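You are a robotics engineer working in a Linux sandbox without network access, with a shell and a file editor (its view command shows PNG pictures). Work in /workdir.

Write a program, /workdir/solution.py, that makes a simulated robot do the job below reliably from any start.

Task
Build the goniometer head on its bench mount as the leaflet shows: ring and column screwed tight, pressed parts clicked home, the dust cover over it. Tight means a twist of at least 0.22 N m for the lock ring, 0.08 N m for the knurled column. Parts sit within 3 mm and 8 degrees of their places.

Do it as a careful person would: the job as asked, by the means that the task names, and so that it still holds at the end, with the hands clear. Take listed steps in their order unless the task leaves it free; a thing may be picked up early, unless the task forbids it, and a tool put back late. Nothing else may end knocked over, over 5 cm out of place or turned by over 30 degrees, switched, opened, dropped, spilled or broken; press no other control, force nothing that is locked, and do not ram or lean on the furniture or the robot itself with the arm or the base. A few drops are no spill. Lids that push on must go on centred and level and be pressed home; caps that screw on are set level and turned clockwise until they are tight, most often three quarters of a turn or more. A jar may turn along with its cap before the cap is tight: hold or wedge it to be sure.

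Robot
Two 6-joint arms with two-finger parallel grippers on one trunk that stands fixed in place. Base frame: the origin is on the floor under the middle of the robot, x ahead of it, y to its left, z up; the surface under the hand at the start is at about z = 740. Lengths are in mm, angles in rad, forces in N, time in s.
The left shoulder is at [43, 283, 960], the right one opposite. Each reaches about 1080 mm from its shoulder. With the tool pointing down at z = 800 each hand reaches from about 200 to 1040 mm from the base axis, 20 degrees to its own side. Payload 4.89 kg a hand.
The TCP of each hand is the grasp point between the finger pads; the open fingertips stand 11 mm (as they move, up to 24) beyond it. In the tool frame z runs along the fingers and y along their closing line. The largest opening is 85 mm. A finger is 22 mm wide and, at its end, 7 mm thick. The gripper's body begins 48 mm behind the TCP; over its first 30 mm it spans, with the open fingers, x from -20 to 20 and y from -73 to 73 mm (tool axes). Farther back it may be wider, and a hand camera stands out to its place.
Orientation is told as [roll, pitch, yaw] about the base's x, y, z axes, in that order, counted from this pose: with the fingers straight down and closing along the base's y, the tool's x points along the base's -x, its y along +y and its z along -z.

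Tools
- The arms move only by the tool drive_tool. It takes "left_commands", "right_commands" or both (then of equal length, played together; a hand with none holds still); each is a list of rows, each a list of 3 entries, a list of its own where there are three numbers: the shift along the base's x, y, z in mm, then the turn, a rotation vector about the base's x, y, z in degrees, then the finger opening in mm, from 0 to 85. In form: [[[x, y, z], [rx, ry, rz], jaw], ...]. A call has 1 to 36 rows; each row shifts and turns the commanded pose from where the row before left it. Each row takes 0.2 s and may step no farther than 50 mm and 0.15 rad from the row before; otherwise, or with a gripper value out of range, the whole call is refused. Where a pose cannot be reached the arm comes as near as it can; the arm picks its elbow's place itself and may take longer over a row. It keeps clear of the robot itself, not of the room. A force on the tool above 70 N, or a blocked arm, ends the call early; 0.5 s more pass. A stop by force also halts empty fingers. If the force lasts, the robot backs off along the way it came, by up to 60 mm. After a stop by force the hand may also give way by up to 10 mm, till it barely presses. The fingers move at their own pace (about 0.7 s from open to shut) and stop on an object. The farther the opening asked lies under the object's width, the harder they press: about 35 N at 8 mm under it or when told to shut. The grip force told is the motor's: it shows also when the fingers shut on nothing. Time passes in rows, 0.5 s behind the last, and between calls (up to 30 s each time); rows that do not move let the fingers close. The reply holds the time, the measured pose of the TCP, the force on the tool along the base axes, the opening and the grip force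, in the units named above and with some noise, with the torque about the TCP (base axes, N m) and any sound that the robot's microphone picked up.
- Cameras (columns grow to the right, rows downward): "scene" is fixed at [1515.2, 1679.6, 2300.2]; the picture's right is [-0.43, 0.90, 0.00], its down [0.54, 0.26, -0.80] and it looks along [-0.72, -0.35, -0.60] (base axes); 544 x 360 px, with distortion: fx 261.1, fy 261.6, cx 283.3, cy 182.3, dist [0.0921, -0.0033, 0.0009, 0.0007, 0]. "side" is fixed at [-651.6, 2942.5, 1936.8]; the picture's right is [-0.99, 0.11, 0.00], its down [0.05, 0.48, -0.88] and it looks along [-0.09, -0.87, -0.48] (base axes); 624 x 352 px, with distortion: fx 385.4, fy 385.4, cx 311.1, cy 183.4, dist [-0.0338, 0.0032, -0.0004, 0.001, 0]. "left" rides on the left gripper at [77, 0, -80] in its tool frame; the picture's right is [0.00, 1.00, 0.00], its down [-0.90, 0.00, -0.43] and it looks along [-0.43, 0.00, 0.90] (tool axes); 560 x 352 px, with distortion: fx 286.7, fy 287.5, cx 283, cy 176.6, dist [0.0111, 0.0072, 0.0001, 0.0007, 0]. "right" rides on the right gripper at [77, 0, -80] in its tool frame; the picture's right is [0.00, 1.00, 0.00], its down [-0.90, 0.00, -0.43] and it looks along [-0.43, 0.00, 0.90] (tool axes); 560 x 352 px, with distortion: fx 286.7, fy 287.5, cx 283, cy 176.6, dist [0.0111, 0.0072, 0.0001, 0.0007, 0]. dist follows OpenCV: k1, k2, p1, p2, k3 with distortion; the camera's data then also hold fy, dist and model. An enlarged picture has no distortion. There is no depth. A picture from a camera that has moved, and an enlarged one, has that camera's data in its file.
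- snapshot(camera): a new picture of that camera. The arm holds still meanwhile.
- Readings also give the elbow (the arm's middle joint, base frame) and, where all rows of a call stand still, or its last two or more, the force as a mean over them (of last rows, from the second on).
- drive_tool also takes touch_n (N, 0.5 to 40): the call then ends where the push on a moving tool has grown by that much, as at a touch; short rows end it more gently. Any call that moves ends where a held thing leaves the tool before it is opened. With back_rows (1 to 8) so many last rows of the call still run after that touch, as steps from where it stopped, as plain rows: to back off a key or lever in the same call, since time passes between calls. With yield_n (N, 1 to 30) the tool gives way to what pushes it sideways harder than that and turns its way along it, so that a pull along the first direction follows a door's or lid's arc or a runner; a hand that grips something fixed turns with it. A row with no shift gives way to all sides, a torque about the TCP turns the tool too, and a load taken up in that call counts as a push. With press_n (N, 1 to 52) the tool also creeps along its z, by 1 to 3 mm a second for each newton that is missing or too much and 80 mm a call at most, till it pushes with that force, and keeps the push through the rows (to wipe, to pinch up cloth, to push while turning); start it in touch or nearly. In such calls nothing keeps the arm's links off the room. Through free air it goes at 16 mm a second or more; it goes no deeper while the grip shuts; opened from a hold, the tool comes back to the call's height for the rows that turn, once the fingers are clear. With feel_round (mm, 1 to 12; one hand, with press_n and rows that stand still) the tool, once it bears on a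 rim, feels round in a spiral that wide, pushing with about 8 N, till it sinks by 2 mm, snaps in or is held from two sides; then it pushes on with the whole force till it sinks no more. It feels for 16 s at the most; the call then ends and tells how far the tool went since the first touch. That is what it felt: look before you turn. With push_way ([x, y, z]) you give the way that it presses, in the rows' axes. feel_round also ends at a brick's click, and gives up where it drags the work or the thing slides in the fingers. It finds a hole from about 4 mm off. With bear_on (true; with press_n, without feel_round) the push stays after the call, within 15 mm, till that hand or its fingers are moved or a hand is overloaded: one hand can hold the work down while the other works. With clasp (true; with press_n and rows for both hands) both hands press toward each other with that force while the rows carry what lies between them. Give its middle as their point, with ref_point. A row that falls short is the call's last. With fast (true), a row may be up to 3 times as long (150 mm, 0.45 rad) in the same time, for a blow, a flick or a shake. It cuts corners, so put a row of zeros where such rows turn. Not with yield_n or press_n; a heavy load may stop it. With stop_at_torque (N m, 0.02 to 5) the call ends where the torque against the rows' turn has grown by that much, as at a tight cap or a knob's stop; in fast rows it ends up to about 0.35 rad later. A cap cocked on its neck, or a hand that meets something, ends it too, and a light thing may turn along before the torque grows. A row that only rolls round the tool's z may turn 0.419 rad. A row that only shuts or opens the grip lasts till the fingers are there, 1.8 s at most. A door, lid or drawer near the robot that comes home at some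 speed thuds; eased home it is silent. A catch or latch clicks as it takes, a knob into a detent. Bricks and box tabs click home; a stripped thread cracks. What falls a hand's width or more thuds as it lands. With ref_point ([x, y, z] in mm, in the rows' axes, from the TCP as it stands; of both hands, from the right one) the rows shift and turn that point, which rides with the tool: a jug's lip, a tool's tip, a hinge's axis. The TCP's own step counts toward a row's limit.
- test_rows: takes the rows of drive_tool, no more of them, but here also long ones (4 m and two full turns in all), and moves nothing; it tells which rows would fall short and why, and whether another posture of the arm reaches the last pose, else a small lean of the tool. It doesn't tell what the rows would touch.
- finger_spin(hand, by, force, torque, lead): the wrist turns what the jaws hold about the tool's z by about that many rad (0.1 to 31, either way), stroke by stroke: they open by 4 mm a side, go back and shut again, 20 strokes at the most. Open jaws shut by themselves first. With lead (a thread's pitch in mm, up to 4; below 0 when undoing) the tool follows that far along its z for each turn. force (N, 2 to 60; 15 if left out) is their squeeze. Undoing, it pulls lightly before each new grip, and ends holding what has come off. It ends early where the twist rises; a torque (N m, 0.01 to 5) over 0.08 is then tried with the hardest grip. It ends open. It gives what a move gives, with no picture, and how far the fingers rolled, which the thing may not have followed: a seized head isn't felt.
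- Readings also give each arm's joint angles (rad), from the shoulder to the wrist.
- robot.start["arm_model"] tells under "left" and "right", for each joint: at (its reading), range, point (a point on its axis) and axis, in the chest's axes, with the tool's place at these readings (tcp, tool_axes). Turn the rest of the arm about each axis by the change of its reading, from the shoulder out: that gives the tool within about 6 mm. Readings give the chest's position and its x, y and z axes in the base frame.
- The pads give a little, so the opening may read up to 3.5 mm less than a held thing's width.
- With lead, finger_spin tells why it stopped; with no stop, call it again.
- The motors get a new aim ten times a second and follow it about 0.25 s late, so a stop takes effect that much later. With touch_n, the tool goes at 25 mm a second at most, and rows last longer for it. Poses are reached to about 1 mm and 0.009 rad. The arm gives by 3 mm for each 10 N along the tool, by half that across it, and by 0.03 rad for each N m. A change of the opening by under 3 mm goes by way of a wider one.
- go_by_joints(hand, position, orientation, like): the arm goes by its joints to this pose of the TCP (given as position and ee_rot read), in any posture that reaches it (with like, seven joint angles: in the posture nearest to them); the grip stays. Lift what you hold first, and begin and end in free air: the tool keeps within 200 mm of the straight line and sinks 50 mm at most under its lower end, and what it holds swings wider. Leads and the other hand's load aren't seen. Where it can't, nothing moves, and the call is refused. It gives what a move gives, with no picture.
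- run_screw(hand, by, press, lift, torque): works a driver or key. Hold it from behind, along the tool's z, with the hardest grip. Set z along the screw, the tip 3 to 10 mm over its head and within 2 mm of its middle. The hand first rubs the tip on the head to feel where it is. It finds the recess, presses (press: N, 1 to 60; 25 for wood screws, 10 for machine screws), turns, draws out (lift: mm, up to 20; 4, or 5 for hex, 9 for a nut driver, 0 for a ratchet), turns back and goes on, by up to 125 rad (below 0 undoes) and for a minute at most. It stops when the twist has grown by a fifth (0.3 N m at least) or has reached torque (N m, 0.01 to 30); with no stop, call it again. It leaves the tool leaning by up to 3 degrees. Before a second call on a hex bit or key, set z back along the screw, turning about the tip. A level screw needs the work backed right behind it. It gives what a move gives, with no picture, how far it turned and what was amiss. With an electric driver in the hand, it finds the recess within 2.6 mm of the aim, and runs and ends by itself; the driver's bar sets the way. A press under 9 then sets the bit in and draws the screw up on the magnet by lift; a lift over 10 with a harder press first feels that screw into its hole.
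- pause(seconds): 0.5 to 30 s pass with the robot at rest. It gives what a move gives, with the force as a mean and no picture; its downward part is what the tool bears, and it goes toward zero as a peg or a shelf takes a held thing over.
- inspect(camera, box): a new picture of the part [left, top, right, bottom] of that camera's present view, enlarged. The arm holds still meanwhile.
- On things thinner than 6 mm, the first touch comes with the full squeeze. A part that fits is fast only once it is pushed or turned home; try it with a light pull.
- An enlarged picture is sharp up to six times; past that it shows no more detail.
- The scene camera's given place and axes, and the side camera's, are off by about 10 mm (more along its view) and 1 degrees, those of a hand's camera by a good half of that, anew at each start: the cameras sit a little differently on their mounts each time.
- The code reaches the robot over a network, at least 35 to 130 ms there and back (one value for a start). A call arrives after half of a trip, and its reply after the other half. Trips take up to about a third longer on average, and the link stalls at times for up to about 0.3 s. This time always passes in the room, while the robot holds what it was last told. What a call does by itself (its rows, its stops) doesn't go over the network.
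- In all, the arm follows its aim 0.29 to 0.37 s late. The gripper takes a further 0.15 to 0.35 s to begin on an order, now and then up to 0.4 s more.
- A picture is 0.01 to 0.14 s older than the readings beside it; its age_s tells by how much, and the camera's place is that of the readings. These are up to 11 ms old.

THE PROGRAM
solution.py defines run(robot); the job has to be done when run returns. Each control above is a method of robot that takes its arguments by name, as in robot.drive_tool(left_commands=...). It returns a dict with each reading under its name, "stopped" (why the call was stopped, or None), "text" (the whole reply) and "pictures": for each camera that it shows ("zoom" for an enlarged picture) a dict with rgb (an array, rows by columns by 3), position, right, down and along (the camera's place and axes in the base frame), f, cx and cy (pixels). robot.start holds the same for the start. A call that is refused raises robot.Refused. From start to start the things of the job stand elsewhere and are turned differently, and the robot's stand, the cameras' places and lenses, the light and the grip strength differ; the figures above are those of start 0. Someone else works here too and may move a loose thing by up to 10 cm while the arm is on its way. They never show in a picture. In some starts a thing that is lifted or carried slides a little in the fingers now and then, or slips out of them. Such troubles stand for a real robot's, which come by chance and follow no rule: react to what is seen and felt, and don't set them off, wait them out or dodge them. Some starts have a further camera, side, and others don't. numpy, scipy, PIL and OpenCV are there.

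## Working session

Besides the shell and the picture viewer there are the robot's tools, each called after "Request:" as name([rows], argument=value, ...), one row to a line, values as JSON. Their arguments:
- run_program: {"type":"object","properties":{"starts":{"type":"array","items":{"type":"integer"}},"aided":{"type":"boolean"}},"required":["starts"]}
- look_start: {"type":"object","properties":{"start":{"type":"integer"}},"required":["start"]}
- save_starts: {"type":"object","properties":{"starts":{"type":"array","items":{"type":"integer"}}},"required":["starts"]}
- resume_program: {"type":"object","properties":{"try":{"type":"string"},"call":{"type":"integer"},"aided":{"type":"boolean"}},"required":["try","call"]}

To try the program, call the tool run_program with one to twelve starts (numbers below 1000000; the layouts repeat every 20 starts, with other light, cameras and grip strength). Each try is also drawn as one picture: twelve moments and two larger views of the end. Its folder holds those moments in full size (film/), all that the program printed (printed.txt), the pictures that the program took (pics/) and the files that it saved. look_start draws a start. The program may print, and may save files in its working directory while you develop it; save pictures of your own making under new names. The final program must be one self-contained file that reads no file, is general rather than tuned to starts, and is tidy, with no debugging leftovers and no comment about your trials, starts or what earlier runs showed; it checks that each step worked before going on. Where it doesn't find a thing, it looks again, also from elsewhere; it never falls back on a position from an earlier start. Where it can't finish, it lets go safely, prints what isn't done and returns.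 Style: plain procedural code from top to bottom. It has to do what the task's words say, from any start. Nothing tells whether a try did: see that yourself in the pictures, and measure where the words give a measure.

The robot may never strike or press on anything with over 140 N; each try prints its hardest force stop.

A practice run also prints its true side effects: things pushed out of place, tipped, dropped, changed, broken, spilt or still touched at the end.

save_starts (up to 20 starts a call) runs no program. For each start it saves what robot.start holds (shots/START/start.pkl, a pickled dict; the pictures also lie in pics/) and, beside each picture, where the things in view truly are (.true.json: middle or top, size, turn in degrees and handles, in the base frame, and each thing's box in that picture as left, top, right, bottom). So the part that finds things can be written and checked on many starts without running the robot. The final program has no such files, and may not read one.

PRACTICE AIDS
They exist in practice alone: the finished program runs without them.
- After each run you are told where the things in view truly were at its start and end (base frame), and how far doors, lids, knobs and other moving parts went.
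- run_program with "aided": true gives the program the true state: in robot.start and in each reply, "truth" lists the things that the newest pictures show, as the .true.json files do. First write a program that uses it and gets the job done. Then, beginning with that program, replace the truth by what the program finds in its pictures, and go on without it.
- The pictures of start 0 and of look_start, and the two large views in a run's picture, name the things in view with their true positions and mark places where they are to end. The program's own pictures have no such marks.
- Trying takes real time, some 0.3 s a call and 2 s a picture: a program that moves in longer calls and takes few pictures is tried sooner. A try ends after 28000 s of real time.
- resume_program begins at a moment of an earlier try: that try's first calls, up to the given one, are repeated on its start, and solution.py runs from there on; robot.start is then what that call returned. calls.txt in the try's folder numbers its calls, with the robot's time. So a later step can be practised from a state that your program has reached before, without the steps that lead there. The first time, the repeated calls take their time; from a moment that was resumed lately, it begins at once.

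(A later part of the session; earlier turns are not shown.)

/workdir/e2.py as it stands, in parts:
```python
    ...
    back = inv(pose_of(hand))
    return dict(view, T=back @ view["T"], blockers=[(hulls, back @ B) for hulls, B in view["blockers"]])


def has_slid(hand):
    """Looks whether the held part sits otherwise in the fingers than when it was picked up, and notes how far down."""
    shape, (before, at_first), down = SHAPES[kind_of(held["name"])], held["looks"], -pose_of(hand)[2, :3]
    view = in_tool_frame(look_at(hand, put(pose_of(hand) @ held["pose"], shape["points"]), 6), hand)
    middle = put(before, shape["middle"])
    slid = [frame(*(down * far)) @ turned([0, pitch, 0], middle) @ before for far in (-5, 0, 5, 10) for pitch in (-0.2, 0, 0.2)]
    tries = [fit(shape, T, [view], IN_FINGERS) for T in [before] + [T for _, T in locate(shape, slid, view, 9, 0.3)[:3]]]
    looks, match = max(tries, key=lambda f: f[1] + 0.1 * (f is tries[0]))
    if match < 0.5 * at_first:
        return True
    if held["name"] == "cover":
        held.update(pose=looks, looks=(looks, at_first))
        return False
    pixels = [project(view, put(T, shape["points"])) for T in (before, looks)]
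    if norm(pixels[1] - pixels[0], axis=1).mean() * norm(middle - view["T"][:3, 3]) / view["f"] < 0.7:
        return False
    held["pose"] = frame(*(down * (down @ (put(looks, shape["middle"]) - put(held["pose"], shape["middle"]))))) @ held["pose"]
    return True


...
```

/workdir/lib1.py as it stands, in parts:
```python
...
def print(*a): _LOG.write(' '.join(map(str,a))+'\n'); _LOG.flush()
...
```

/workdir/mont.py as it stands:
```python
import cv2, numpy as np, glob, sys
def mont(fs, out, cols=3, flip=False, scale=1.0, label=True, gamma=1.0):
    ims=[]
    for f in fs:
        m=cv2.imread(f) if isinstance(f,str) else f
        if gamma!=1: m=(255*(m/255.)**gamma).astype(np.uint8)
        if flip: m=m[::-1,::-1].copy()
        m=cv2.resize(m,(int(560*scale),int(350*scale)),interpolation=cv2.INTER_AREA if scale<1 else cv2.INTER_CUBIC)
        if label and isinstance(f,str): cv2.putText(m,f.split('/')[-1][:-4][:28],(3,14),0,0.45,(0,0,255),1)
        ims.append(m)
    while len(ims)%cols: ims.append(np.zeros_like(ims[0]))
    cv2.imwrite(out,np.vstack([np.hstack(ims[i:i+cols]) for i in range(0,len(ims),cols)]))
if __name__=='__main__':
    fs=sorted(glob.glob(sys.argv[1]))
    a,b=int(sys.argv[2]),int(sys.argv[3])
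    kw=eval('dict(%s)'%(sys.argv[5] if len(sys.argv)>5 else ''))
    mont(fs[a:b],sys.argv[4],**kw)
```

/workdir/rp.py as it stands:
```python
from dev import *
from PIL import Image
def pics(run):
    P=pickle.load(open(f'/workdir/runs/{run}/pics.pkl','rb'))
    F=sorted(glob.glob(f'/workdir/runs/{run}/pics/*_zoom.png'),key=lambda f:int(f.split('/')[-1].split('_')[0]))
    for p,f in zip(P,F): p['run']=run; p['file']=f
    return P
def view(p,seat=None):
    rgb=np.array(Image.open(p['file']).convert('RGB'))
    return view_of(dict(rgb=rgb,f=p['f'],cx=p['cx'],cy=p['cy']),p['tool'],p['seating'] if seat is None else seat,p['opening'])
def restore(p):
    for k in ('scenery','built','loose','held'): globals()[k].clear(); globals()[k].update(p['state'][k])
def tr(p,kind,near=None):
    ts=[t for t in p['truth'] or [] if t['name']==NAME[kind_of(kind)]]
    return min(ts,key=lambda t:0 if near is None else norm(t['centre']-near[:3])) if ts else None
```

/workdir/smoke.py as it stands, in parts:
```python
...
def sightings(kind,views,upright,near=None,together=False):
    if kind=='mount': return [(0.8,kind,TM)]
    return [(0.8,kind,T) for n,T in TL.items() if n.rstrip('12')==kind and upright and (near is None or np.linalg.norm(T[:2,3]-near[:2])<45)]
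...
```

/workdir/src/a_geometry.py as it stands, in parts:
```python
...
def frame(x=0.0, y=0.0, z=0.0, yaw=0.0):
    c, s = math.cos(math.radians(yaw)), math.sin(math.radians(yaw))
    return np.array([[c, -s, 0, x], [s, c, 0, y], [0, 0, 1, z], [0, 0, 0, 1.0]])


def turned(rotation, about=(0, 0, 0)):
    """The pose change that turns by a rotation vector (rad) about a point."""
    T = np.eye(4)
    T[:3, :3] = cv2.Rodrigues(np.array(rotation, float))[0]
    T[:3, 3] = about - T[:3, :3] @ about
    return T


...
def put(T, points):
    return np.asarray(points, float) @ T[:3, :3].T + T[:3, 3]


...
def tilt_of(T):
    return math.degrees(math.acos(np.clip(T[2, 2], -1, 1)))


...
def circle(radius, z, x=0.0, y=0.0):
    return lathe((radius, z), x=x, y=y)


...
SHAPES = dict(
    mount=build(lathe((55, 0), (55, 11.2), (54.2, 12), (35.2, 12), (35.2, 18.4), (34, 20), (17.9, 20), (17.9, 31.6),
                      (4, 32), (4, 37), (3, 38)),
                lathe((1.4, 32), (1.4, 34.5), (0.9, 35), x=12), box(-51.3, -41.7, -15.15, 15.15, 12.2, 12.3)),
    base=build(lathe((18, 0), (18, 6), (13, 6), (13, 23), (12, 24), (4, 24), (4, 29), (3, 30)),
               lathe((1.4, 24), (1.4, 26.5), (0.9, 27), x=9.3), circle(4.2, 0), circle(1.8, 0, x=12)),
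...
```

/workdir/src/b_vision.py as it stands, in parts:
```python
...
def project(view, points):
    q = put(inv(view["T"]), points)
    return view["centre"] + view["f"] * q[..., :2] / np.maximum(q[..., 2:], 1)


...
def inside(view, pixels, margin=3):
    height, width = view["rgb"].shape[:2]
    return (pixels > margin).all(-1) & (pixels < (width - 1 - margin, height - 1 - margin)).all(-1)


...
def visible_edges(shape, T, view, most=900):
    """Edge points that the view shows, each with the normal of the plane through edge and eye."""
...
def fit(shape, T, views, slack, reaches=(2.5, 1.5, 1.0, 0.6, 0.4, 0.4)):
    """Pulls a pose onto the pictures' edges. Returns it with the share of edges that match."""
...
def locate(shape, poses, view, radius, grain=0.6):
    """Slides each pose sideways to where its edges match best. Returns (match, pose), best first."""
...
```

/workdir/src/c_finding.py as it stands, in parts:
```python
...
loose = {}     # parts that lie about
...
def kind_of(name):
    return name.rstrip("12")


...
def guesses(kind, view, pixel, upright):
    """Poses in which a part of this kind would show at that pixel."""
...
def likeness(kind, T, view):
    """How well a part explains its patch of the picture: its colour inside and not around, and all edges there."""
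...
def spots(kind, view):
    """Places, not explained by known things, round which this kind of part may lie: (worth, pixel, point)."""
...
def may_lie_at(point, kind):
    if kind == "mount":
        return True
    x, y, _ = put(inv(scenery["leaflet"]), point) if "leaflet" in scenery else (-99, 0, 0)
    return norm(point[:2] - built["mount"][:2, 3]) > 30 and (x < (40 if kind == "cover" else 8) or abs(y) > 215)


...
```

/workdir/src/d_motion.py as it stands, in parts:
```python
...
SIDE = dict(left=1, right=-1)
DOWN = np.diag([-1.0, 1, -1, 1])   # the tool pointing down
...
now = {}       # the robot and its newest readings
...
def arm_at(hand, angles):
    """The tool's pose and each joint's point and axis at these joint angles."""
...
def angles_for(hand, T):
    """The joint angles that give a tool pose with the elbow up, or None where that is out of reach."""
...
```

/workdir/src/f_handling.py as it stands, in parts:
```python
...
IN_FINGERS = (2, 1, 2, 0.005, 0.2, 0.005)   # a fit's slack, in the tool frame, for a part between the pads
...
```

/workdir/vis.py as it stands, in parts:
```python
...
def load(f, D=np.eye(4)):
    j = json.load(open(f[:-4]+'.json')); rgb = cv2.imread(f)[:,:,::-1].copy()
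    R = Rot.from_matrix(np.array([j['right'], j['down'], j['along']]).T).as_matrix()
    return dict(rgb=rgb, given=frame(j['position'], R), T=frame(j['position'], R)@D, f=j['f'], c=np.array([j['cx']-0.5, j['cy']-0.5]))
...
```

View /workdir/runs/016_start209/film.png

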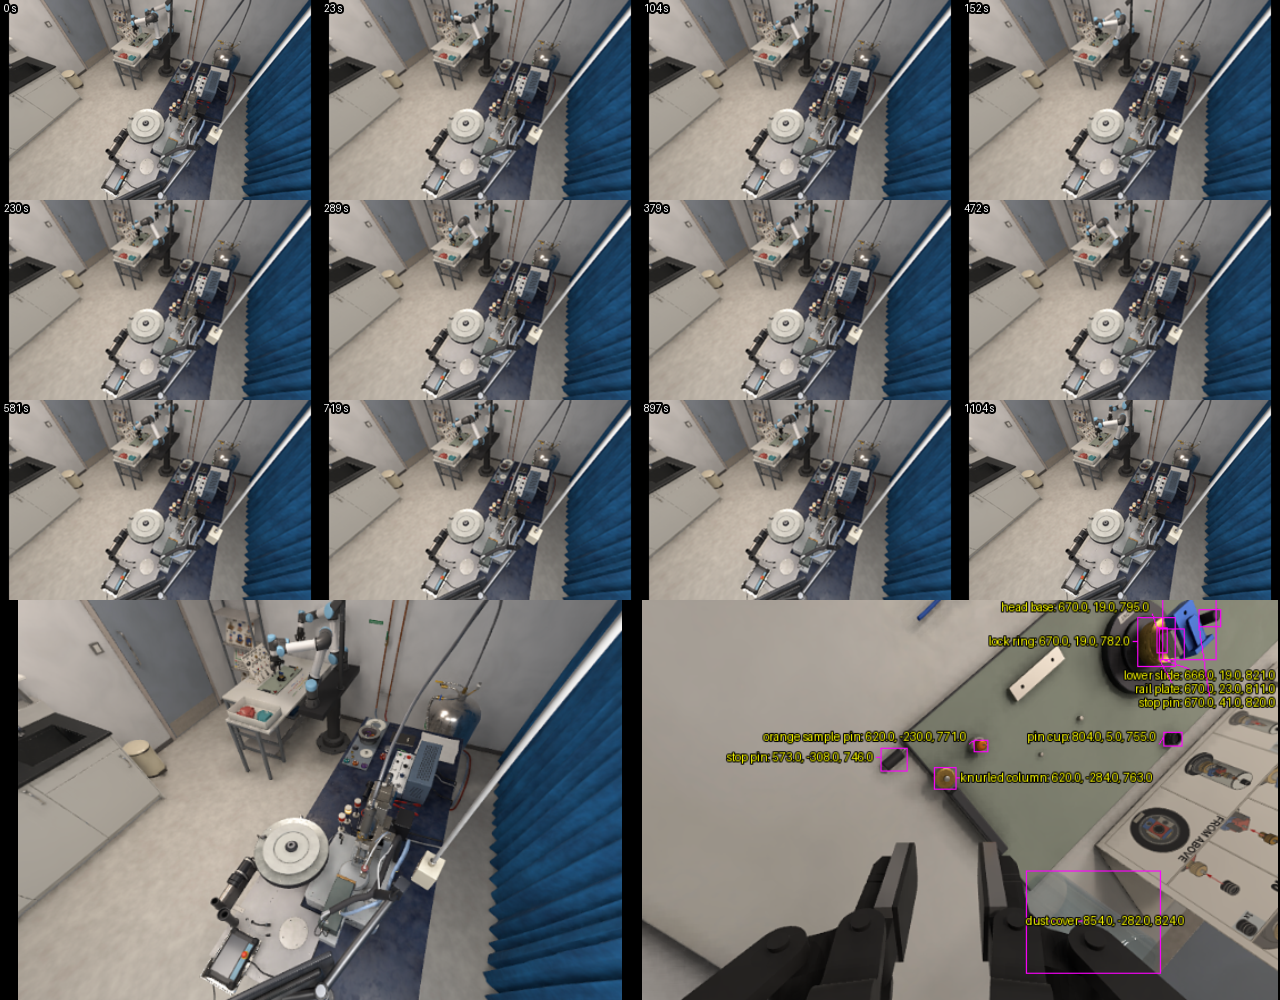

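```bash
cd /workdir; python3 - <<'EOF'
import cv2,glob,numpy as np
a=cv2.imread('runs/016_start209/film/11_1104s.png'); print(a.shape)
s=a.shape[1]/544
ims=[cv2.resize(a[0:int(170*s),int(150*s):int(380*s)],(690,510),interpolation=cv2.INTER_CUBIC)]
f=glob.glob('shots/9/pics/*side.png') or glob.glob('start0/pics/*side.png'); b=cv2.imread(f[0]); print(f,b.shape)
ims.append(cv2.resize(b[40:260,170:470],(690,510),interpolation=cv2.INTER_CUBIC))
cv2.imwrite('v.png',np.hstack(ims))
EOF
grep -n "leant" runs/016_start209/log.txt | head -2 | cut -c150-700; sed -n 330,331p runs/016_start209/calls.txt; ls runs/016_start209
```

```text
(400, 640, 3)
['shots/9/pics/000_side.png'] (352, 624, 3)
hing, up to 21 N stops so far: 1 stopped in row 8 (right hand): the arm was blocked (forearm on something outside); the commanded pose is 
ng, up to 9 N stops so far: 1
330 931.7 s drive_tool
331 935.3 s drive_tool
calls.txt
film
film.png
log.txt
pics
pics.pkl
printed.txt
solution.py
state_base.pkl
state_lower.pkl
state_pin1.pkl
state_pin2.pkl
state_rail.pkl
state_ring.pkl
state_upper.pkl
```

View /workdir/v.png

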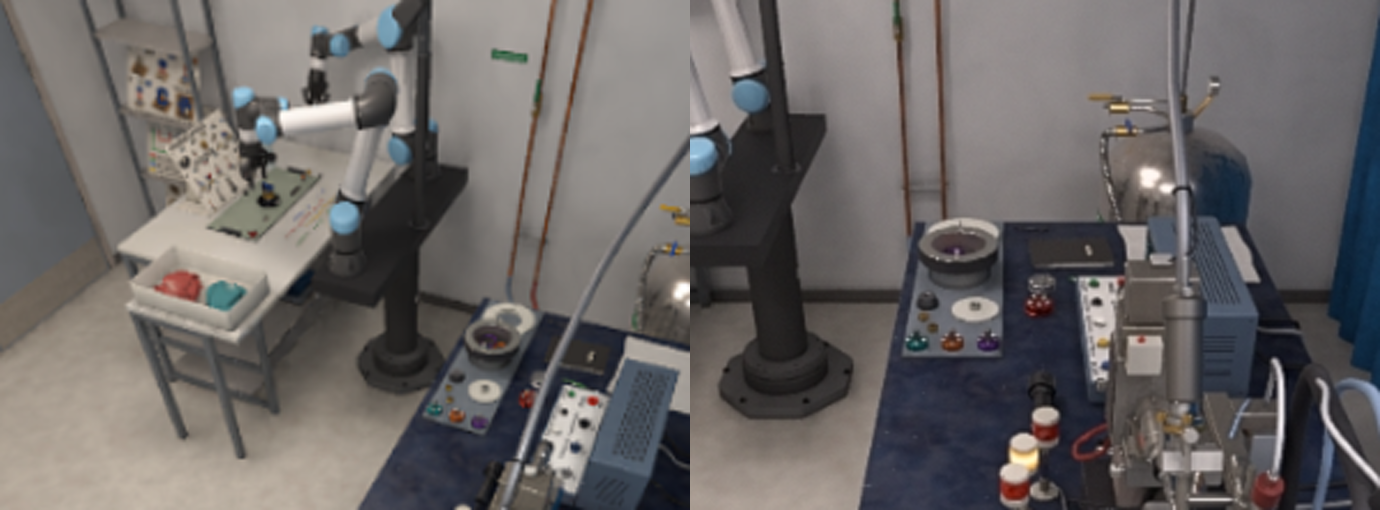

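```bash
cd /workdir; python3 - <<'EOF'
import cv2,glob,numpy as np,pickle
ims=[]
for k in (9,15):
    S=pickle.load(open(f'shots/{k}/start.pkl','rb')); p=S['pictures']['scene']
    a=p['rgb'][:,:,::-1]; x0,y0,z=150,0,5
    m=cv2.resize(a[y0:y0+140,x0:x0+140],None,fx=z,fy=z,interpolation=cv2.INTER_CUBIC).copy()
    R=np.array([p['right'],p['down'],p['along']]); t=-R@np.array(p['position'])
    K=np.array([[p['f'],0,p['cx']],[0,p.get('fy',p['f']),p['cy']],[0,0,1]])
    def pr(P): return ((cv2.projectPoints(np.array(P,float),cv2.Rodrigues(R)[0],t,K,np.array(p.get('dist',[0]*5),float))[0][:,0]-[x0,y0])*z).astype(int)
    for y in (-500,-600,-700,-800):
        q=pr([[x,y,740] for x in (300,600,900)]); cv2.polylines(m,[q],False,(0,0,255),1); cv2.putText(m,str(y),tuple(q[-1]-[35,0]),0,0.4,(0,0,255),1)
    for x in (300,600,900):
        q=pr([[x,y,740] for y in (-800,-500,0)]); cv2.polylines(m,[q],False,(255,0,0),1); cv2.putText(m,str(x),tuple(q[-1]),0,0.4,(255,0,0),1)
    ims.append(m); print(k,np.round(p['position']),S['right_position'],'side' in S['pictures'])
cv2.imwrite('v.png',np.hstack(ims))
EOF
```

```text
9 [1494.   95. 2211.] [629.6, -298.3, 1096.8] True
15 [1451.  241. 2204.] [659.0, -422.9, 1066.4] True
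```

View /workdir/v.png

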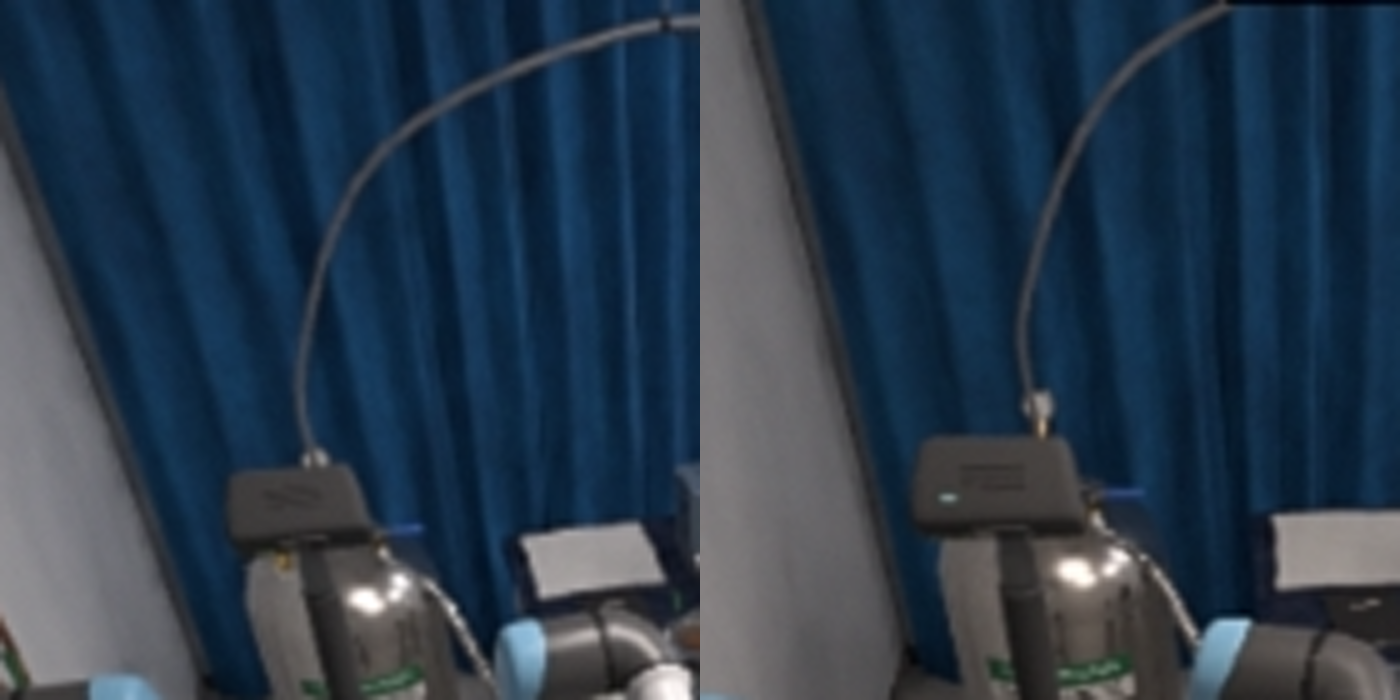

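```bash
cd /workdir; python3 - <<'EOF'
import cv2,glob,numpy as np,pickle
ims=[]
for k in range(20):
    S=pickle.load(open(f'shots/{k}/start.pkl','rb')); print(k,np.round(S['pictures']['scene']['position']),end=' ')
for k in (9,0):
    S=pickle.load(open(f'shots/{k}/start.pkl','rb')); p=S['pictures']['scene']
    a=p['rgb'][:,:,::-1]; z=3
    R=np.array([p['right'],p['down'],p['along']]); t=-R@np.array(p['position'])
    K=np.array([[p['f'],0,p['cx']],[0,p.get('fy',p['f']),p['cy']],[0,0,1]])
    P=lambda P: cv2.projectPoints(np.array(P,float),cv2.Rodrigues(R)[0],t,K,np.array(p.get('dist',[0]*5),float))[0][:,0]
    c=P([[600,-650,850]])[0]; x0,y0=int(np.clip(c[0]-115,0,544-230)),int(np.clip(c[1]-100,0,150))
    m=cv2.resize(a[y0:y0+200,x0:x0+230],(690,600),interpolation=cv2.INTER_CUBIC).copy()
    def pr(Q): return ((P(Q)-[x0,y0])*z).astype(int)
    for y in (-500,-600,-700,-800,-900):
        q=pr([[x,y,740] for x in (300,600,900)]); cv2.polylines(m,[q],False,(0,0,255),1); cv2.putText(m,str(y),tuple(q[-1]-[35,0]),0,0.4,(0,0,255),1)
    for x in (300,600,900):
        q=pr([[x,y,740] for y in (-900,-500,0)]); cv2.polylines(m,[q],False,(255,0,0),1); cv2.putText(m,str(x),tuple(q[-1]),0,0.4,(255,0,0),1)
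    ims.append(m)
cv2.imwrite('v.png',np.hstack(ims))
EOF
```

```text
0 [1515. 1680. 2300.] 1 [-1105.  2904.  1858.] 2 [1666. -342. 2041.] 3 [-952. 3270. 2071.] 4 [-866. 3272. 2008.] 5 [1393.  244. 2256.] 6 [-668. 3102. 1403.] 7 [1478.  622. 2321.] 8 [1285.   37. 2223.] 9 [1494.   95. 2211.] 10 [1538.  354. 2239.] 11 [-1182.  2718.  1956.] 12 [1613.  934. 2251.] 13 [-833. 3295. 2048.] 14 [-1183.  3079.  2056.] 15 [1451.  241. 2204.] 16 [-900. 3241. 2007.] 17 [-1510.  2682.  1618.] 18 [-1379.  2742.  1726.] 19 [-874. 3019. 1578.] 
```

View /workdir/v.png

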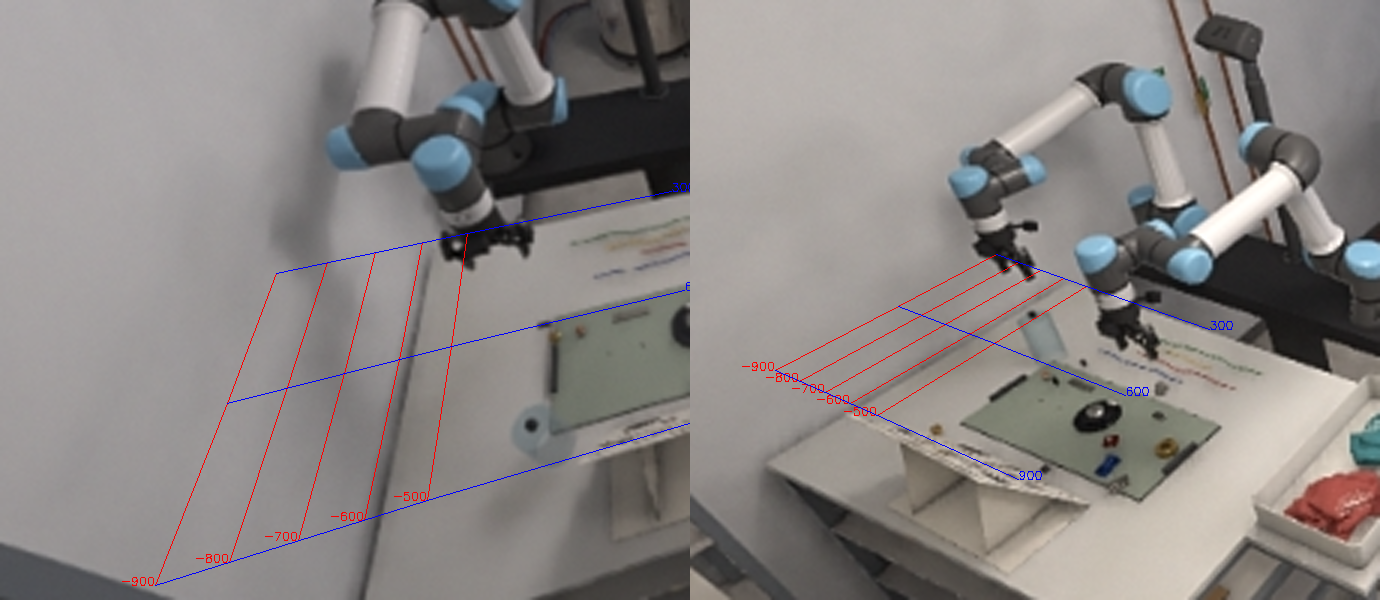

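```bash
cd /workdir; export OMP_NUM_THREADS=1; cat > w1.py <<'EOF'
from dev import *
S=pickle.load(open('shots/9/start.pkl','rb')); now.update(S)
def show(T,hand='right'):
    a=angles_for(hand,T); t,P,A=arm_at(hand,a); print(np.round(a,2)); print(np.c_[P,A][2:].round(2))
show(frame(590.9,-347.1,972.8)@turned(np.radians([25,8,-36]))@DOWN)
show(frame(430,-420,1060)@DOWN)
EOF
python3 w1.py; python3 - <<'EOF'
import json,glob
for k in range(20):
    d=json.load(open(glob.glob(f'/workdir/shots/{k}/pics/*scene*.true.json')[0])); d=d if isinstance(d,list) else d['things']
    import pickle; S=pickle.load(open(f'/workdir/shots/{k}/start.pkl','rb'))
    print(k,[t['centre'][:2] for t in d if t['name']=='bench mount'],S['right_position'][:2],end=' | ')
EOF
```

```text
[-0.32  0.15  0.    1.88  1.89  1.14  0.29]
[[ 102.88 -288.63  960.1     0.      0.      0.  ]
 [ 122.98 -433.14 1380.27    0.31    0.95    0.  ]
 [ 456.29 -542.37 1205.1    -0.31   -0.95    0.  ]
 [ 495.79 -421.64 1205.11   -0.94    0.31    0.14]
 [ 590.27 -408.93 1100.63    0.      0.44   -0.9 ]]
[-0.37 -0.34  0.    2.06  1.72  1.57 -0.37]
[[ 109.97 -291.17  960.1     0.      0.      0.  ]
 [ -70.65 -361.49 1360.43    0.36    0.93    0.  ]
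 [ 290.62 -502.15 1301.99   -0.36   -0.93    0.  ]
 [ 336.64 -383.75 1301.99   -0.93    0.36   -0.  ]
 [ 429.85 -420.06 1201.99    0.     -0.     -1.  ]]
0 [[670.0, -30.0]] [542.2, -333.4] | 1 [[570.0, 20.0]] [607.5, -329.1] | 2 [[570.0, -30.0]] [627.2, -380.7] | 3 [[570.0, 20.0]] [582.7, -339.2] | 4 [[570.0, -30.0]] [561.0, -354.9] | 5 [[620.0, -30.0]] [521.6, -313.7] | 6 [[620.0, -30.0]] [597.7, -326.5] | 7 [[570.0, -30.0]] [602.6, -377.0] | 8 [[570.0, 20.0]] [601.6, -269.9] | 9 [[670.0, 20.0]] [629.6, -298.3] | 10 [[670.0, 20.0]] [547.8, -257.4] | 11 [[670.0, -30.0]] [592.1, -237.6] | 12 [[620.0, 20.0]] [586.7, -160.3] | 13 [[620.0, 20.0]] [618.6, -340.7] | 14 [[620.0, -80.0]] [585.6, -343.7] | 15 [[570.0, -80.0]] [659.0, -422.9] | 16 [[620.0, -30.0]] [644.9, -338.0] | 17 [[670.0, 20.0]] [575.4, -397.5] | 18 [[670.0, 20.0]] [642.3, -362.0] | 19 [[620.0, -30.0]] [563.7, -248.2] | 
```

```bash
cd /workdir; export OMP_NUM_THREADS=1; cat > w2.py <<'EOF'
from rp import *
ims=[]
for run in ('016_start203','016_start209'):
    P=pics(run); wide=[p for p in P[:20] if p['f']<400 and p['hand']=='right']
    st=P[40]['state']
    for p in wide:
        v=view(p,P[40]['seating'] if P[40]['hand']=='right' else None); m=v['rgb'][:,:,::-1].copy()
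        for w,px,pt in spots('cover',v): cv2.circle(m,tuple(int(a) for a in px),9,(0,0,255),1); cv2.putText(m,'%.2f'%w,tuple(int(a)+8 for a in px),0,0.35,(0,0,255),1)
        ims.append(m)
        restore(P[40]); print(run,[(round(a,2),T[:3,3].round(),round(tilt_of(T))) for a,_,T in sorted(sightings('cover',[v],True),key=lambda f:-f[0])[:4]])
cv2.imwrite('v.png',np.vstack([np.hstack(ims[:2]),np.hstack(ims[2:])]))
EOF
python3 w2.py
```

```text
016_start203 [(np.float64(0.11), array([ 831., -265.,  751.]), 13), (np.float64(0.11), array([ 879., -286.,  748.]), 6), (np.float64(0.1), array([756., -13., 746.]), 18), (np.float64(0.09), array([ 851., -267.,  753.]), 5)]
016_start203 [(np.float64(0.58), array([ 441., -221.,  734.]), 9), (np.float64(0.57), array([ 441., -221.,  734.]), 9), (np.float64(0.41), array([ 429., -219.,  733.]), 4), (np.float64(0.23), array([ 424., -200.,  738.]), 8)]
016_start209 [(np.float64(0.33), array([ 857., -288.,  734.]), 6), (np.float64(0.33), array([ 853., -287.,  736.]), 7), (np.float64(0.14), array([ 884., -143.,  744.]), 2), (np.float64(0.1), array([ 895., -143.,  753.]), 10)]
016_start209 [(np.float64(0.0), array([598., -62., 753.]), 13), (np.float64(0.0), array([588., -21., 747.]), 12)]
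```

View /workdir/v.png

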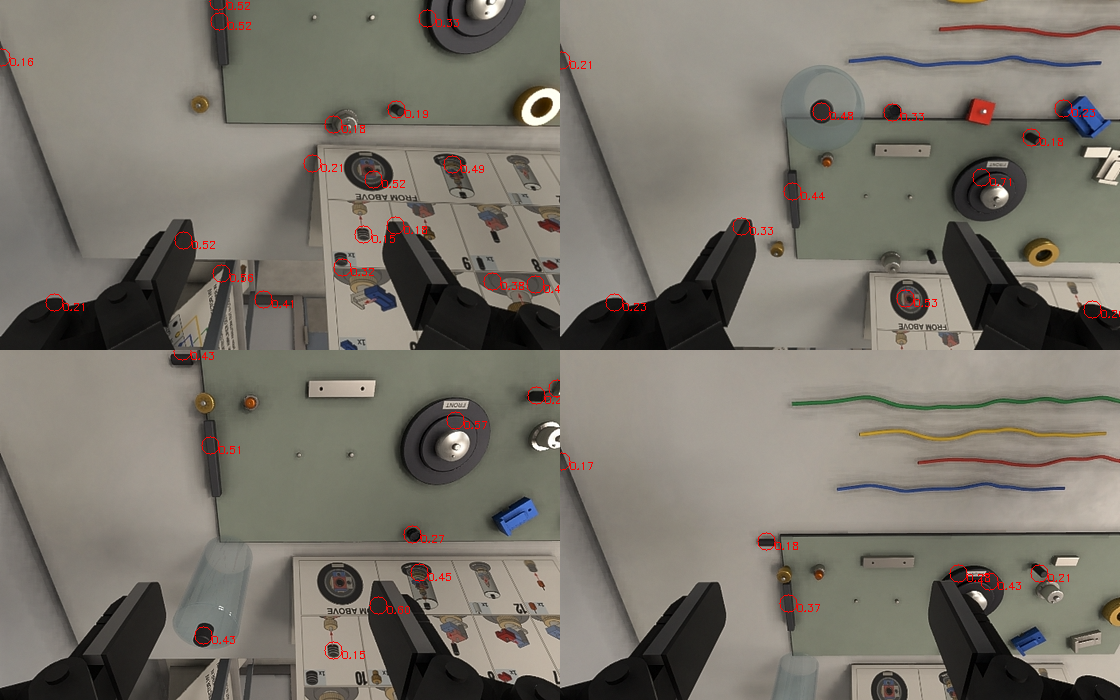

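```bash
cd /workdir; export OMP_NUM_THREADS=1; cat > w3.py <<'EOF'
from rp import *
def bearings(run):
    P=pics(run); seat={h:[p for p in P[32:] if p['hand']==h][0]['seating'] for h in SIDE if [p for p in P[32:] if p['hand']==h]}
    restore(P[32]); return P,seat
if __name__=='__main__':
  for run in ('016_start203','016_start209'):
    P,seat=bearings(run); loose.clear()
    for p in [p for p in P[:20] if p['f']<400 and p['hand']=='right']:
        v=view(p,seat['right'])
        out=[]
        for w,px,pt in sorted(spots('cover',v),key=lambda f:-f[0]):
            if not may_lie_at(pt,'cover'): continue
            rough=locate(SHAPES['cover'],guesses('cover',v,px,True),v,24)
            for worth,T in rough[:2]:
                T,m=fit(SHAPES['cover'],T,[v],(20,20,1,0.1,0.1,0.1),(8,5,3,2,1.2,1.2))
                print(px.round(),'rough %.2f fit %.2f like %.2f'%(worth,m,likeness('cover',T,v)),T[:3,3].round(),round(tilt_of(T)))
        print()
EOF
python3 w3.py
```

```text
[220.  39.] rough 0.05 fit 0.14 like 0.40 [ 636. -295.  749.] 16
[220.  39.] rough 0.05 fit 0.09 like 0.20 [ 620. -260.  746.] 0
[453. 164.] rough 0.11 fit 0.33 like 0.30 [757. -16. 747.] 16
[453. 164.] rough 0.11 fit 0.25 like 0.21 [728. -64. 744.] 11
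[222. 268.] rough 0.09 fit 0.16 like 0.00 [ 852. -259.  751.] 12
[222. 268.] rough 0.09 fit 0.16 like 0.00 [ 851. -259.  752.] 13
[427.  19.] rough 0.04 fit 0.14 like 0.07 [583. -59. 747.] 11
[427.  19.] rough 0.04 fit 0.08 like 0.00 [634. -90. 750.] 8
[383. 180.] rough 0.16 fit 0.37 like 0.00 [ 775. -114.  746.] 9
[383. 180.] rough 0.13 fit 0.23 like 0.19 [ 702. -114.  744.] 7
[350. 164.] rough 0.16 fit 0.29 like 0.24 [ 747. -119.  749.] 12
[350. 164.] rough 0.16 fit 0.30 like 0.08 [ 740. -124.  750.] 9
[  1. 348.] rough 0.12 fit 0.14 like 0.00 [1017. -561.  748.] 12
[  1. 348.] rough 0.11 fit 0.22 like 0.00 [1027. -556.  748.] 13
[312. 163.] rough 0.10 fit 0.25 like 0.00 [ 740. -132.  745.] 11
[312. 163.] rough 0.08 fit 0.18 like 0.00 [ 757. -168.  748.] 8
[396. 109.] rough 0.09 fit 0.17 like 0.12 [ 681. -139.  749.] 9
[396. 109.] rough 0.09 fit 0.18 like 0.00 [713. -75. 743.] 10
[333. 124.] rough 0.07 fit 0.12 like 0.04 [ 696. -168.  746.] 3
[333. 124.] rough 0.06 fit 0.14 like 0.10 [ 686. -163.  745.] 6
[ 1. 57.] rough 0.02 fit 0.07 like 0.00 [ 661. -382.  749.] 17
[ 1. 57.] rough 0.02 fit 0.05 like 0.00 [ 627. -393.  748.] 8

[447. 181.] rough 0.19 fit 0.39 like 0.00 [497. -51. 745.] 2
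[447. 181.] rough 0.19 fit 0.32 like 0.00 [497. -40. 742.] 6
[261. 111.] rough 0.36 fit 0.75 like 0.78 [ 438. -227.  746.] 8
[261. 111.] rough 0.32 fit 0.75 like 0.80 [ 438. -227.  747.] 9
[232. 191.] rough 0.09 fit 0.18 like 0.00 [ 505. -253.  746.] 10
[232. 191.] rough 0.08 fit 0.15 like 0.00 [ 541. -255.  748.] 14
[431. 213.] rough 0.21 fit 0.32 like 0.01 [498. -51. 739.] 3
[431. 213.] rough 0.19 fit 0.33 like 0.00 [503. -37. 739.] 6
[332. 112.] rough 0.13 fit 0.25 like 0.01 [ 416. -166.  744.] 8
[332. 112.] rough 0.12 fit 0.29 like 0.29 [ 417. -151.  748.] 6
[  1. 348.] rough 0.10 fit 0.04 like 0.00 [ 749. -545.  748.] 14
[  1. 348.] rough 0.10 fit 0.06 like 0.00 [ 795. -589.  747.] 11
[503. 108.] rough 0.16 fit 0.31 like 0.01 [416.   8. 744.] 3
[503. 108.] rough 0.16 fit 0.32 like 0.02 [417.  20. 746.] 8
[ 1. 60.] rough 0.03 fit 0.06 like 0.00 [ 397. -383.  748.] 15
[ 1. 60.] rough 0.02 fit 0.06 like 0.00 [ 408. -392.  749.] 11
[471. 137.] rough 0.11 fit 0.24 like 0.03 [422. -53. 745.] 8
[471. 137.] rough 0.10 fit 0.26 like 0.00 [422. -53. 746.] 4
[402. 112.] rough 0.16 fit 0.33 like 0.00 [429. -91. 748.] 6
[402. 112.] rough 0.13 fit 0.31 like 0.00 [428. -75. 747.] 6

[455.  70.] rough 0.18 fit 0.23 like 0.00 [673. -23. 752.] 9
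[455.  70.] rough 0.16 fit 0.30 like 0.01 [655. -19. 736.] 9
[210.  95.] rough 0.06 fit 0.20 like 0.24 [ 648. -280.  744.] 10
[210.  95.] rough 0.06 fit 0.20 like 0.00 [ 604. -260.  747.] 8
[419. 223.] rough 0.13 fit 0.20 like 0.04 [820. -60. 750.] 9
[419. 223.] rough 0.10 fit 0.28 like 0.04 [824. -19. 747.] 11
[203. 285.] rough 0.28 fit 0.53 like 0.61 [ 852. -282.  737.] 7
[203. 285.] rough 0.25 fit 0.54 like 0.62 [ 848. -280.  739.] 8
[182.   1.] rough 0.07 fit 0.16 like 0.06 [ 591. -273.  747.] 3
[182.   1.] rough 0.06 fit 0.28 like 0.07 [ 601. -280.  747.] 9
[350. 242.] rough 0.16 fit 0.27 like 0.05 [ 832. -138.  752.] 8
[350. 242.] rough 0.15 fit 0.36 like 0.05 [ 856. -137.  755.] 16
[536.  45.] rough 0.12 fit 0.19 like 0.10 [665.   6. 746.] 10
[536.  45.] rough 0.09 fit 0.22 like 0.00 [656.  17. 744.] 12
[412. 184.] rough 0.10 fit 0.17 like 0.24 [744. -46. 752.] 12
[412. 184.] rough 0.09 fit 0.14 like 0.00 [748. -55. 747.] 8
[558.  38.] rough 0.08 fit 0.21 like 0.01 [656.  19. 744.] 12
[558.  38.] rough 0.08 fit 0.24 like 0.01 [667.   4. 750.] 15

[430. 237.] rough 0.18 fit 0.28 like 0.02 [598. -58. 748.] 12
[430. 237.] rough 0.15 fit 0.30 like 0.00 [598. -54. 746.] 11
[228. 253.] rough 0.10 fit 0.15 like 0.04 [ 599. -248.  744.] 8
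[228. 253.] rough 0.10 fit 0.17 like 0.00 [ 598. -253.  746.] 12
[479. 222.] rough 0.09 fit 0.17 like 0.08 [514.   7. 752.] 4
[479. 222.] rough 0.09 fit 0.14 like 0.00 [561.  22. 746.] 11
[206. 191.] rough 0.04 fit 0.07 like 0.05 [ 531. -280.  748.] 12
[206. 191.] rough 0.03 fit 0.06 like 0.00 [ 488. -259.  747.] 7
[  1. 111.] rough 0.02 fit 0.07 like 0.00 [ 436. -378.  749.] 14
[  1. 111.] rough 0.02 fit 0.05 like 0.00 [ 429. -392.  748.] 7
```

```bash
cd /workdir; export OMP_NUM_THREADS=1; cat > w4.py <<'EOF'
from rp import *
import os
runs=sys.argv[1:]
for run in runs:
    P=pics(run); first=None; out=[]
    for p in P:
        if p['by'][-3:-1]==['pick','look_at']: first=p
        if 'has_slid' in p['by']:
            h=p['state']['held']; k=kind_of(h['name']); shape=SHAPES[k]; before,m0=h['looks']
            v=view(p); back=inv(p['tool']); v=dict(v,T=back@v['T'],blockers=[(a,back@B) for a,B in v['blockers']])
            T,m=fit(shape,before,[v],IN_FINGERS)
            mid=put(before,shape['middle']); px=[project(v,put(X,shape['points'])) for X in (before,T)]
            d=norm(px[1]-px[0],axis=1).mean()*norm(mid-v['T'][:3,3])/v['f']
            a,b=[put(inv(q['tool']),tr(q,k,put(q['tool']@h['pose'],shape['middle']))['centre']) if tr(q,k) else np.full(3,np.nan) for q in (first,p)]
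            out.append('%s m%.2f/%.2f d%.2f t%s'%(h['name'],m,m0,d,(b-a).round(1).tolist()))
    print(run,' | '.join(out))
EOF
python3 w4.py 016_start20{1,2,3,7,9} 016_start215
```

```text
Traceback (most recent call last):
  File "/workdir/w4.py", line 14, in <module>
    a,b=[put(inv(q['tool']),tr(q,k,put(q['tool']@h['pose'],shape['middle']))['centre']) if tr(q,k) else np.full(3,np.nan) for q in (first,p)]
                                                                                           ~~^^^^^
  File "/workdir/rp.py", line 14, in tr
    ts=[t for t in p['truth'] or [] if t['name']==NAME[kind_of(kind)]]
                   ~^^^^^^^^^
TypeError: 'NoneType' object is not subscriptable
```

```bash
cd /workdir; export OMP_NUM_THREADS=1; sed -i "s/if p\['by'\]\[-3:-1\]==\['pick','look_at'\]: first=p/if 'pick' in p['by']: first=p/" w4.py; python3 w4.py 016_start20{1,2,3,7,9} 016_start215
```

```text
016_start201 base m0.81/0.80 d0.06 t[0.3, -0.9, -0.4] | base m0.84/0.80 d0.24 t[-0.3, -0.6, -0.2] | ring m0.71/0.70 d0.04 t[0.4, 0.1, -0.6] | ring m0.64/0.70 d0.24 t[0.4, 0.0, 0.2] | rail m0.79/0.76 d0.15 t[0.7, 0.3, -0.3] | lower m0.83/0.84 d0.06 t[-0.2, 0.2, 0.0] | pin1 m0.81/0.84 d0.27 t[0.1, -0.6, 0.3] | upper m0.85/0.76 d0.27 t[-0.0, 0.2, -0.1] | pin2 m0.86/0.81 d0.33 t[-0.3, 0.3, 0.1] | column m0.87/0.88 d0.04 t[0.4, -0.6, 0.3] | column m0.86/0.88 d0.01 t[-0.2, -0.4, 0.4] | cup m0.76/0.80 d0.78 t[-0.2, 0.2, 0.9] | cup m0.78/0.82 d0.23 t[-0.3, 0.3, -0.2]
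016_start202 base m0.77/0.81 d0.42 t[-0.5, -0.2, 0.2] | base m0.75/0.81 d0.16 t[-0.1, -0.0, 0.0] | ring m0.72/0.69 d0.05 t[0.3, 0.4, -0.2] | ring m0.63/0.69 d0.12 t[-0.3, -0.1, 0.3] | rail m0.72/0.74 d0.19 t[0.7, -0.3, -0.5] | lower m0.85/0.84 d0.03 t[-0.2, 0.7, 0.7] | pin1 m0.78/0.81 d0.33 t[0.4, 0.2, -0.1] | upper m0.88/0.88 d0.06 t[0.1, -0.4, 0.2] | pin2 m0.76/0.70 d0.37 t[-0.4, -0.1, 0.1] | column m0.86/0.85 d0.08 t[0.5, -0.1, -0.2] | column m0.86/0.85 d0.07 t[0.5, -0.7, 0.1] | cup m0.78/0.71 d0.19 t[-0.3, 0.3, 0.2] | sample m0.82/0.83 d0.12 t[0.1, 0.0, -0.3] | sample m0.72/0.83 d0.06 t[0.2, -0.7, 0.0]
016_start203 base m0.83/0.75 d0.11 t[-0.2, -0.2, 0.6] | base m0.82/0.75 d0.49 t[0.1, -0.2, -0.2] | ring m0.68/0.68 d0.38 t[0.6, 0.1, -0.5] | ring m0.58/0.68 d0.49 t[-0.4, -0.0, 0.3] | rail m0.74/0.80 d0.09 t[0.6, -0.0, -0.4] | lower m0.81/0.73 d0.09 t[-0.3, -0.1, -0.4] | pin1 m0.82/0.74 d0.34 t[0.4, 0.3, 0.4] | upper m0.86/0.82 d0.18 t[-0.6, -0.6, -0.3] | pin2 m0.84/0.73 d0.36 t[0.2, -0.2, 0.4] | column m0.86/0.84 d0.05 t[0.0, -0.2, 0.3] | column m0.85/0.84 d0.04 t[0.5, -0.1, -0.0] | cup m0.77/0.77 d0.06 t[-0.1, -0.1, 0.2]
016_start207 base m0.81/0.79 d0.58 t[0.0, 0.2, 0.5] | base m0.83/0.79 d0.22 t[0.4, 0.4, 0.1] | ring m0.71/0.72 d0.35 t[0.7, 0.3, -0.4] | ring m0.62/0.72 d0.57 t[0.3, 0.6, 0.1] | rail m0.79/0.79 d0.06 t[0.1, 1.1, 0.2] | lower m0.82/0.75 d0.05 t[0.2, -0.1, -0.4] | pin1 m0.75/0.79 d0.50 t[0.4, -0.6, -0.2] | upper m0.85/0.80 d0.08 t[0.6, -0.1, -0.0] | pin2 m0.79/0.78 d0.37 t[0.2, -0.2, -0.1] | column m0.87/0.91 d0.07 t[-0.1, 0.5, 0.3] | column m0.88/0.91 d0.02 t[-0.2, 0.4, 0.2] | cup m0.62/0.74 d0.44 t[0.2, -0.7, 0.5]
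016_start209 base m0.79/0.75 d0.62 t[-0.2, 0.8, -0.2] | base m0.83/0.75 d1.06 t[-0.1, 0.2, 0.1] | ring m0.67/0.64 d0.10 t[0.5, -0.1, -0.8] | ring m0.60/0.64 d0.21 t[-0.1, -0.2, -0.1] | rail m0.79/0.71 d0.19 t[0.6, 0.0, -0.4] | lower m0.84/0.81 d0.07 t[0.4, 0.2, 0.5] | pin1 m0.72/0.72 d0.71 t[0.1, 0.4, 0.3] | pin1 m0.81/0.78 d0.55 t[0.5, 0.1, -0.1]
016_start215 base m0.81/0.73 d0.14 t[0.1, 0.4, -0.2] | base m0.82/0.73 d0.18 t[0.2, 0.1, 0.1] | ring m0.70/0.77 d0.39 t[-0.6, -0.4, -0.4] | ring m0.59/0.77 d0.36 t[-0.9, -0.6, 0.3] | rail m0.82/0.78 d0.12 t[0.2, -0.2, -0.1] | lower m0.83/0.82 d0.12 t[0.2, 0.2, 0.2] | pin1 m0.66/0.76 d0.96 t[0.1, 0.4, 0.5] | pin1 m0.67/0.64 d0.69 t[-0.6, 0.3, -0.3] | pin1 m0.85/0.76 d0.70 t[0.1, -0.5, 0.4] | upper m0.85/0.87 d0.04 t[-0.4, 0.2, -0.8] | pin2 m0.72/0.67 d0.15 t[-0.4, -0.1, 0.4] | column m0.86/0.76 d0.10 t[-0.2, 0.2, -0.3] | column m0.88/0.76 d0.13 t[-0.2, 0.6, 0.2]
```

```bash
cd /workdir; export OMP_NUM_THREADS=1; cat > w4.py <<'EOF'
from rp import *
import collections
runs=sys.argv[1:]
R=collections.defaultdict(list)
def stat(shape,before,m0,v):
    T,m=fit(shape,before,[v],IN_FINGERS)
    pts,nr=visible_edges(shape,before,v)
    keep=inside(v,project(v,pts)); pts,nr=pts[keep],nr[keep]
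    d=np.abs(((put(T@inv(before),pts)-pts)*nr).sum(1))
    return np.percentile(d,85),m/m0
tests=dict(none=lambda m:np.eye(4),z1=lambda m:frame(z=-1),z2=lambda m:frame(z=-2),z4=lambda m:frame(z=-4),z8=lambda m:frame(z=-8),x1=lambda m:frame(1),x3=lambda m:frame(3),p5=lambda m:turned([0,0.09,0],np.array([0,0,15.])),p12=lambda m:turned([0,0.2,0],np.array([0,0,15.])))
for run in runs:
    P=pics(run); 
    for p in P:
        if 'has_slid' in p['by']:
            h=p['state']['held']; k=kind_of(h['name']); shape=SHAPES[k]; before,m0=h['looks']
            v=view(p); back=inv(p['tool']); v=dict(v,T=back@v['T'],blockers=[(a,back@B) for a,B in v['blockers']])
            R[k].append([stat(shape,f(0)@before,m0,v) for f in tests.values()])
print(list(tests))
for k,r in R.items():
    r=np.array(r); print(k,len(r),'none d max %.2f med %.2f; m min %.2f'%(r[:,0,0].max(),np.median(r[:,0,0]),r[:,0,1].min()),' detected:',((r[:,:,0]>0.5)|(r[:,:,1]<0.7)).mean(0).round(1))
EOF
python3 w4.py 016_start20{1,2,3,7,9} 016_start215
```

```text
['none', 'z1', 'z2', 'z4', 'z8', 'x1', 'x3', 'p5', 'p12']
base 12 none d max 0.42 med 0.13; m min 0.93  detected: [0.  0.6 1.  1.  1.  1.  1.  0.8 1. ]
ring 12 none d max 0.55 med 0.33; m min 0.77  detected: [0.2 0.9 1.  1.  1.  1.  1.  0.9 0.8]
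rail 6 none d max 0.28 med 0.13; m min 0.93  detected: [0.  0.8 1.  1.  1.  1.  1.  0.8 1. ]
lower 6 none d max 0.19 med 0.09; m min 0.99  detected: [0. 1. 1. 1. 1. 1. 1. 1. 1.]
pin 14 none d max 0.72 med 0.23; m min 0.86  detected: [0.1 1.  1.  1.  0.9 1.  1.  1.  1. ]
upper 5 none d max 0.31 med 0.10; m min 0.97  detected: [0.  0.8 1.  1.  1.  1.  1.  1.  1. ]
column 10 none d max 0.11 med 0.05; m min 0.96  detected: [0. 1. 1. 1. 1. 1. 1. 1. 1.]
cup 5 none d max 0.90 med 0.28; m min 0.84  detected: [0.2 1.  1.  1.  1.  0.8 1.  1.  1. ]
sample 2 none d max 0.11 med 0.08; m min 0.87  detected: [0. 1. 1. 1. 1. 1. 1. 1. 1.]
```

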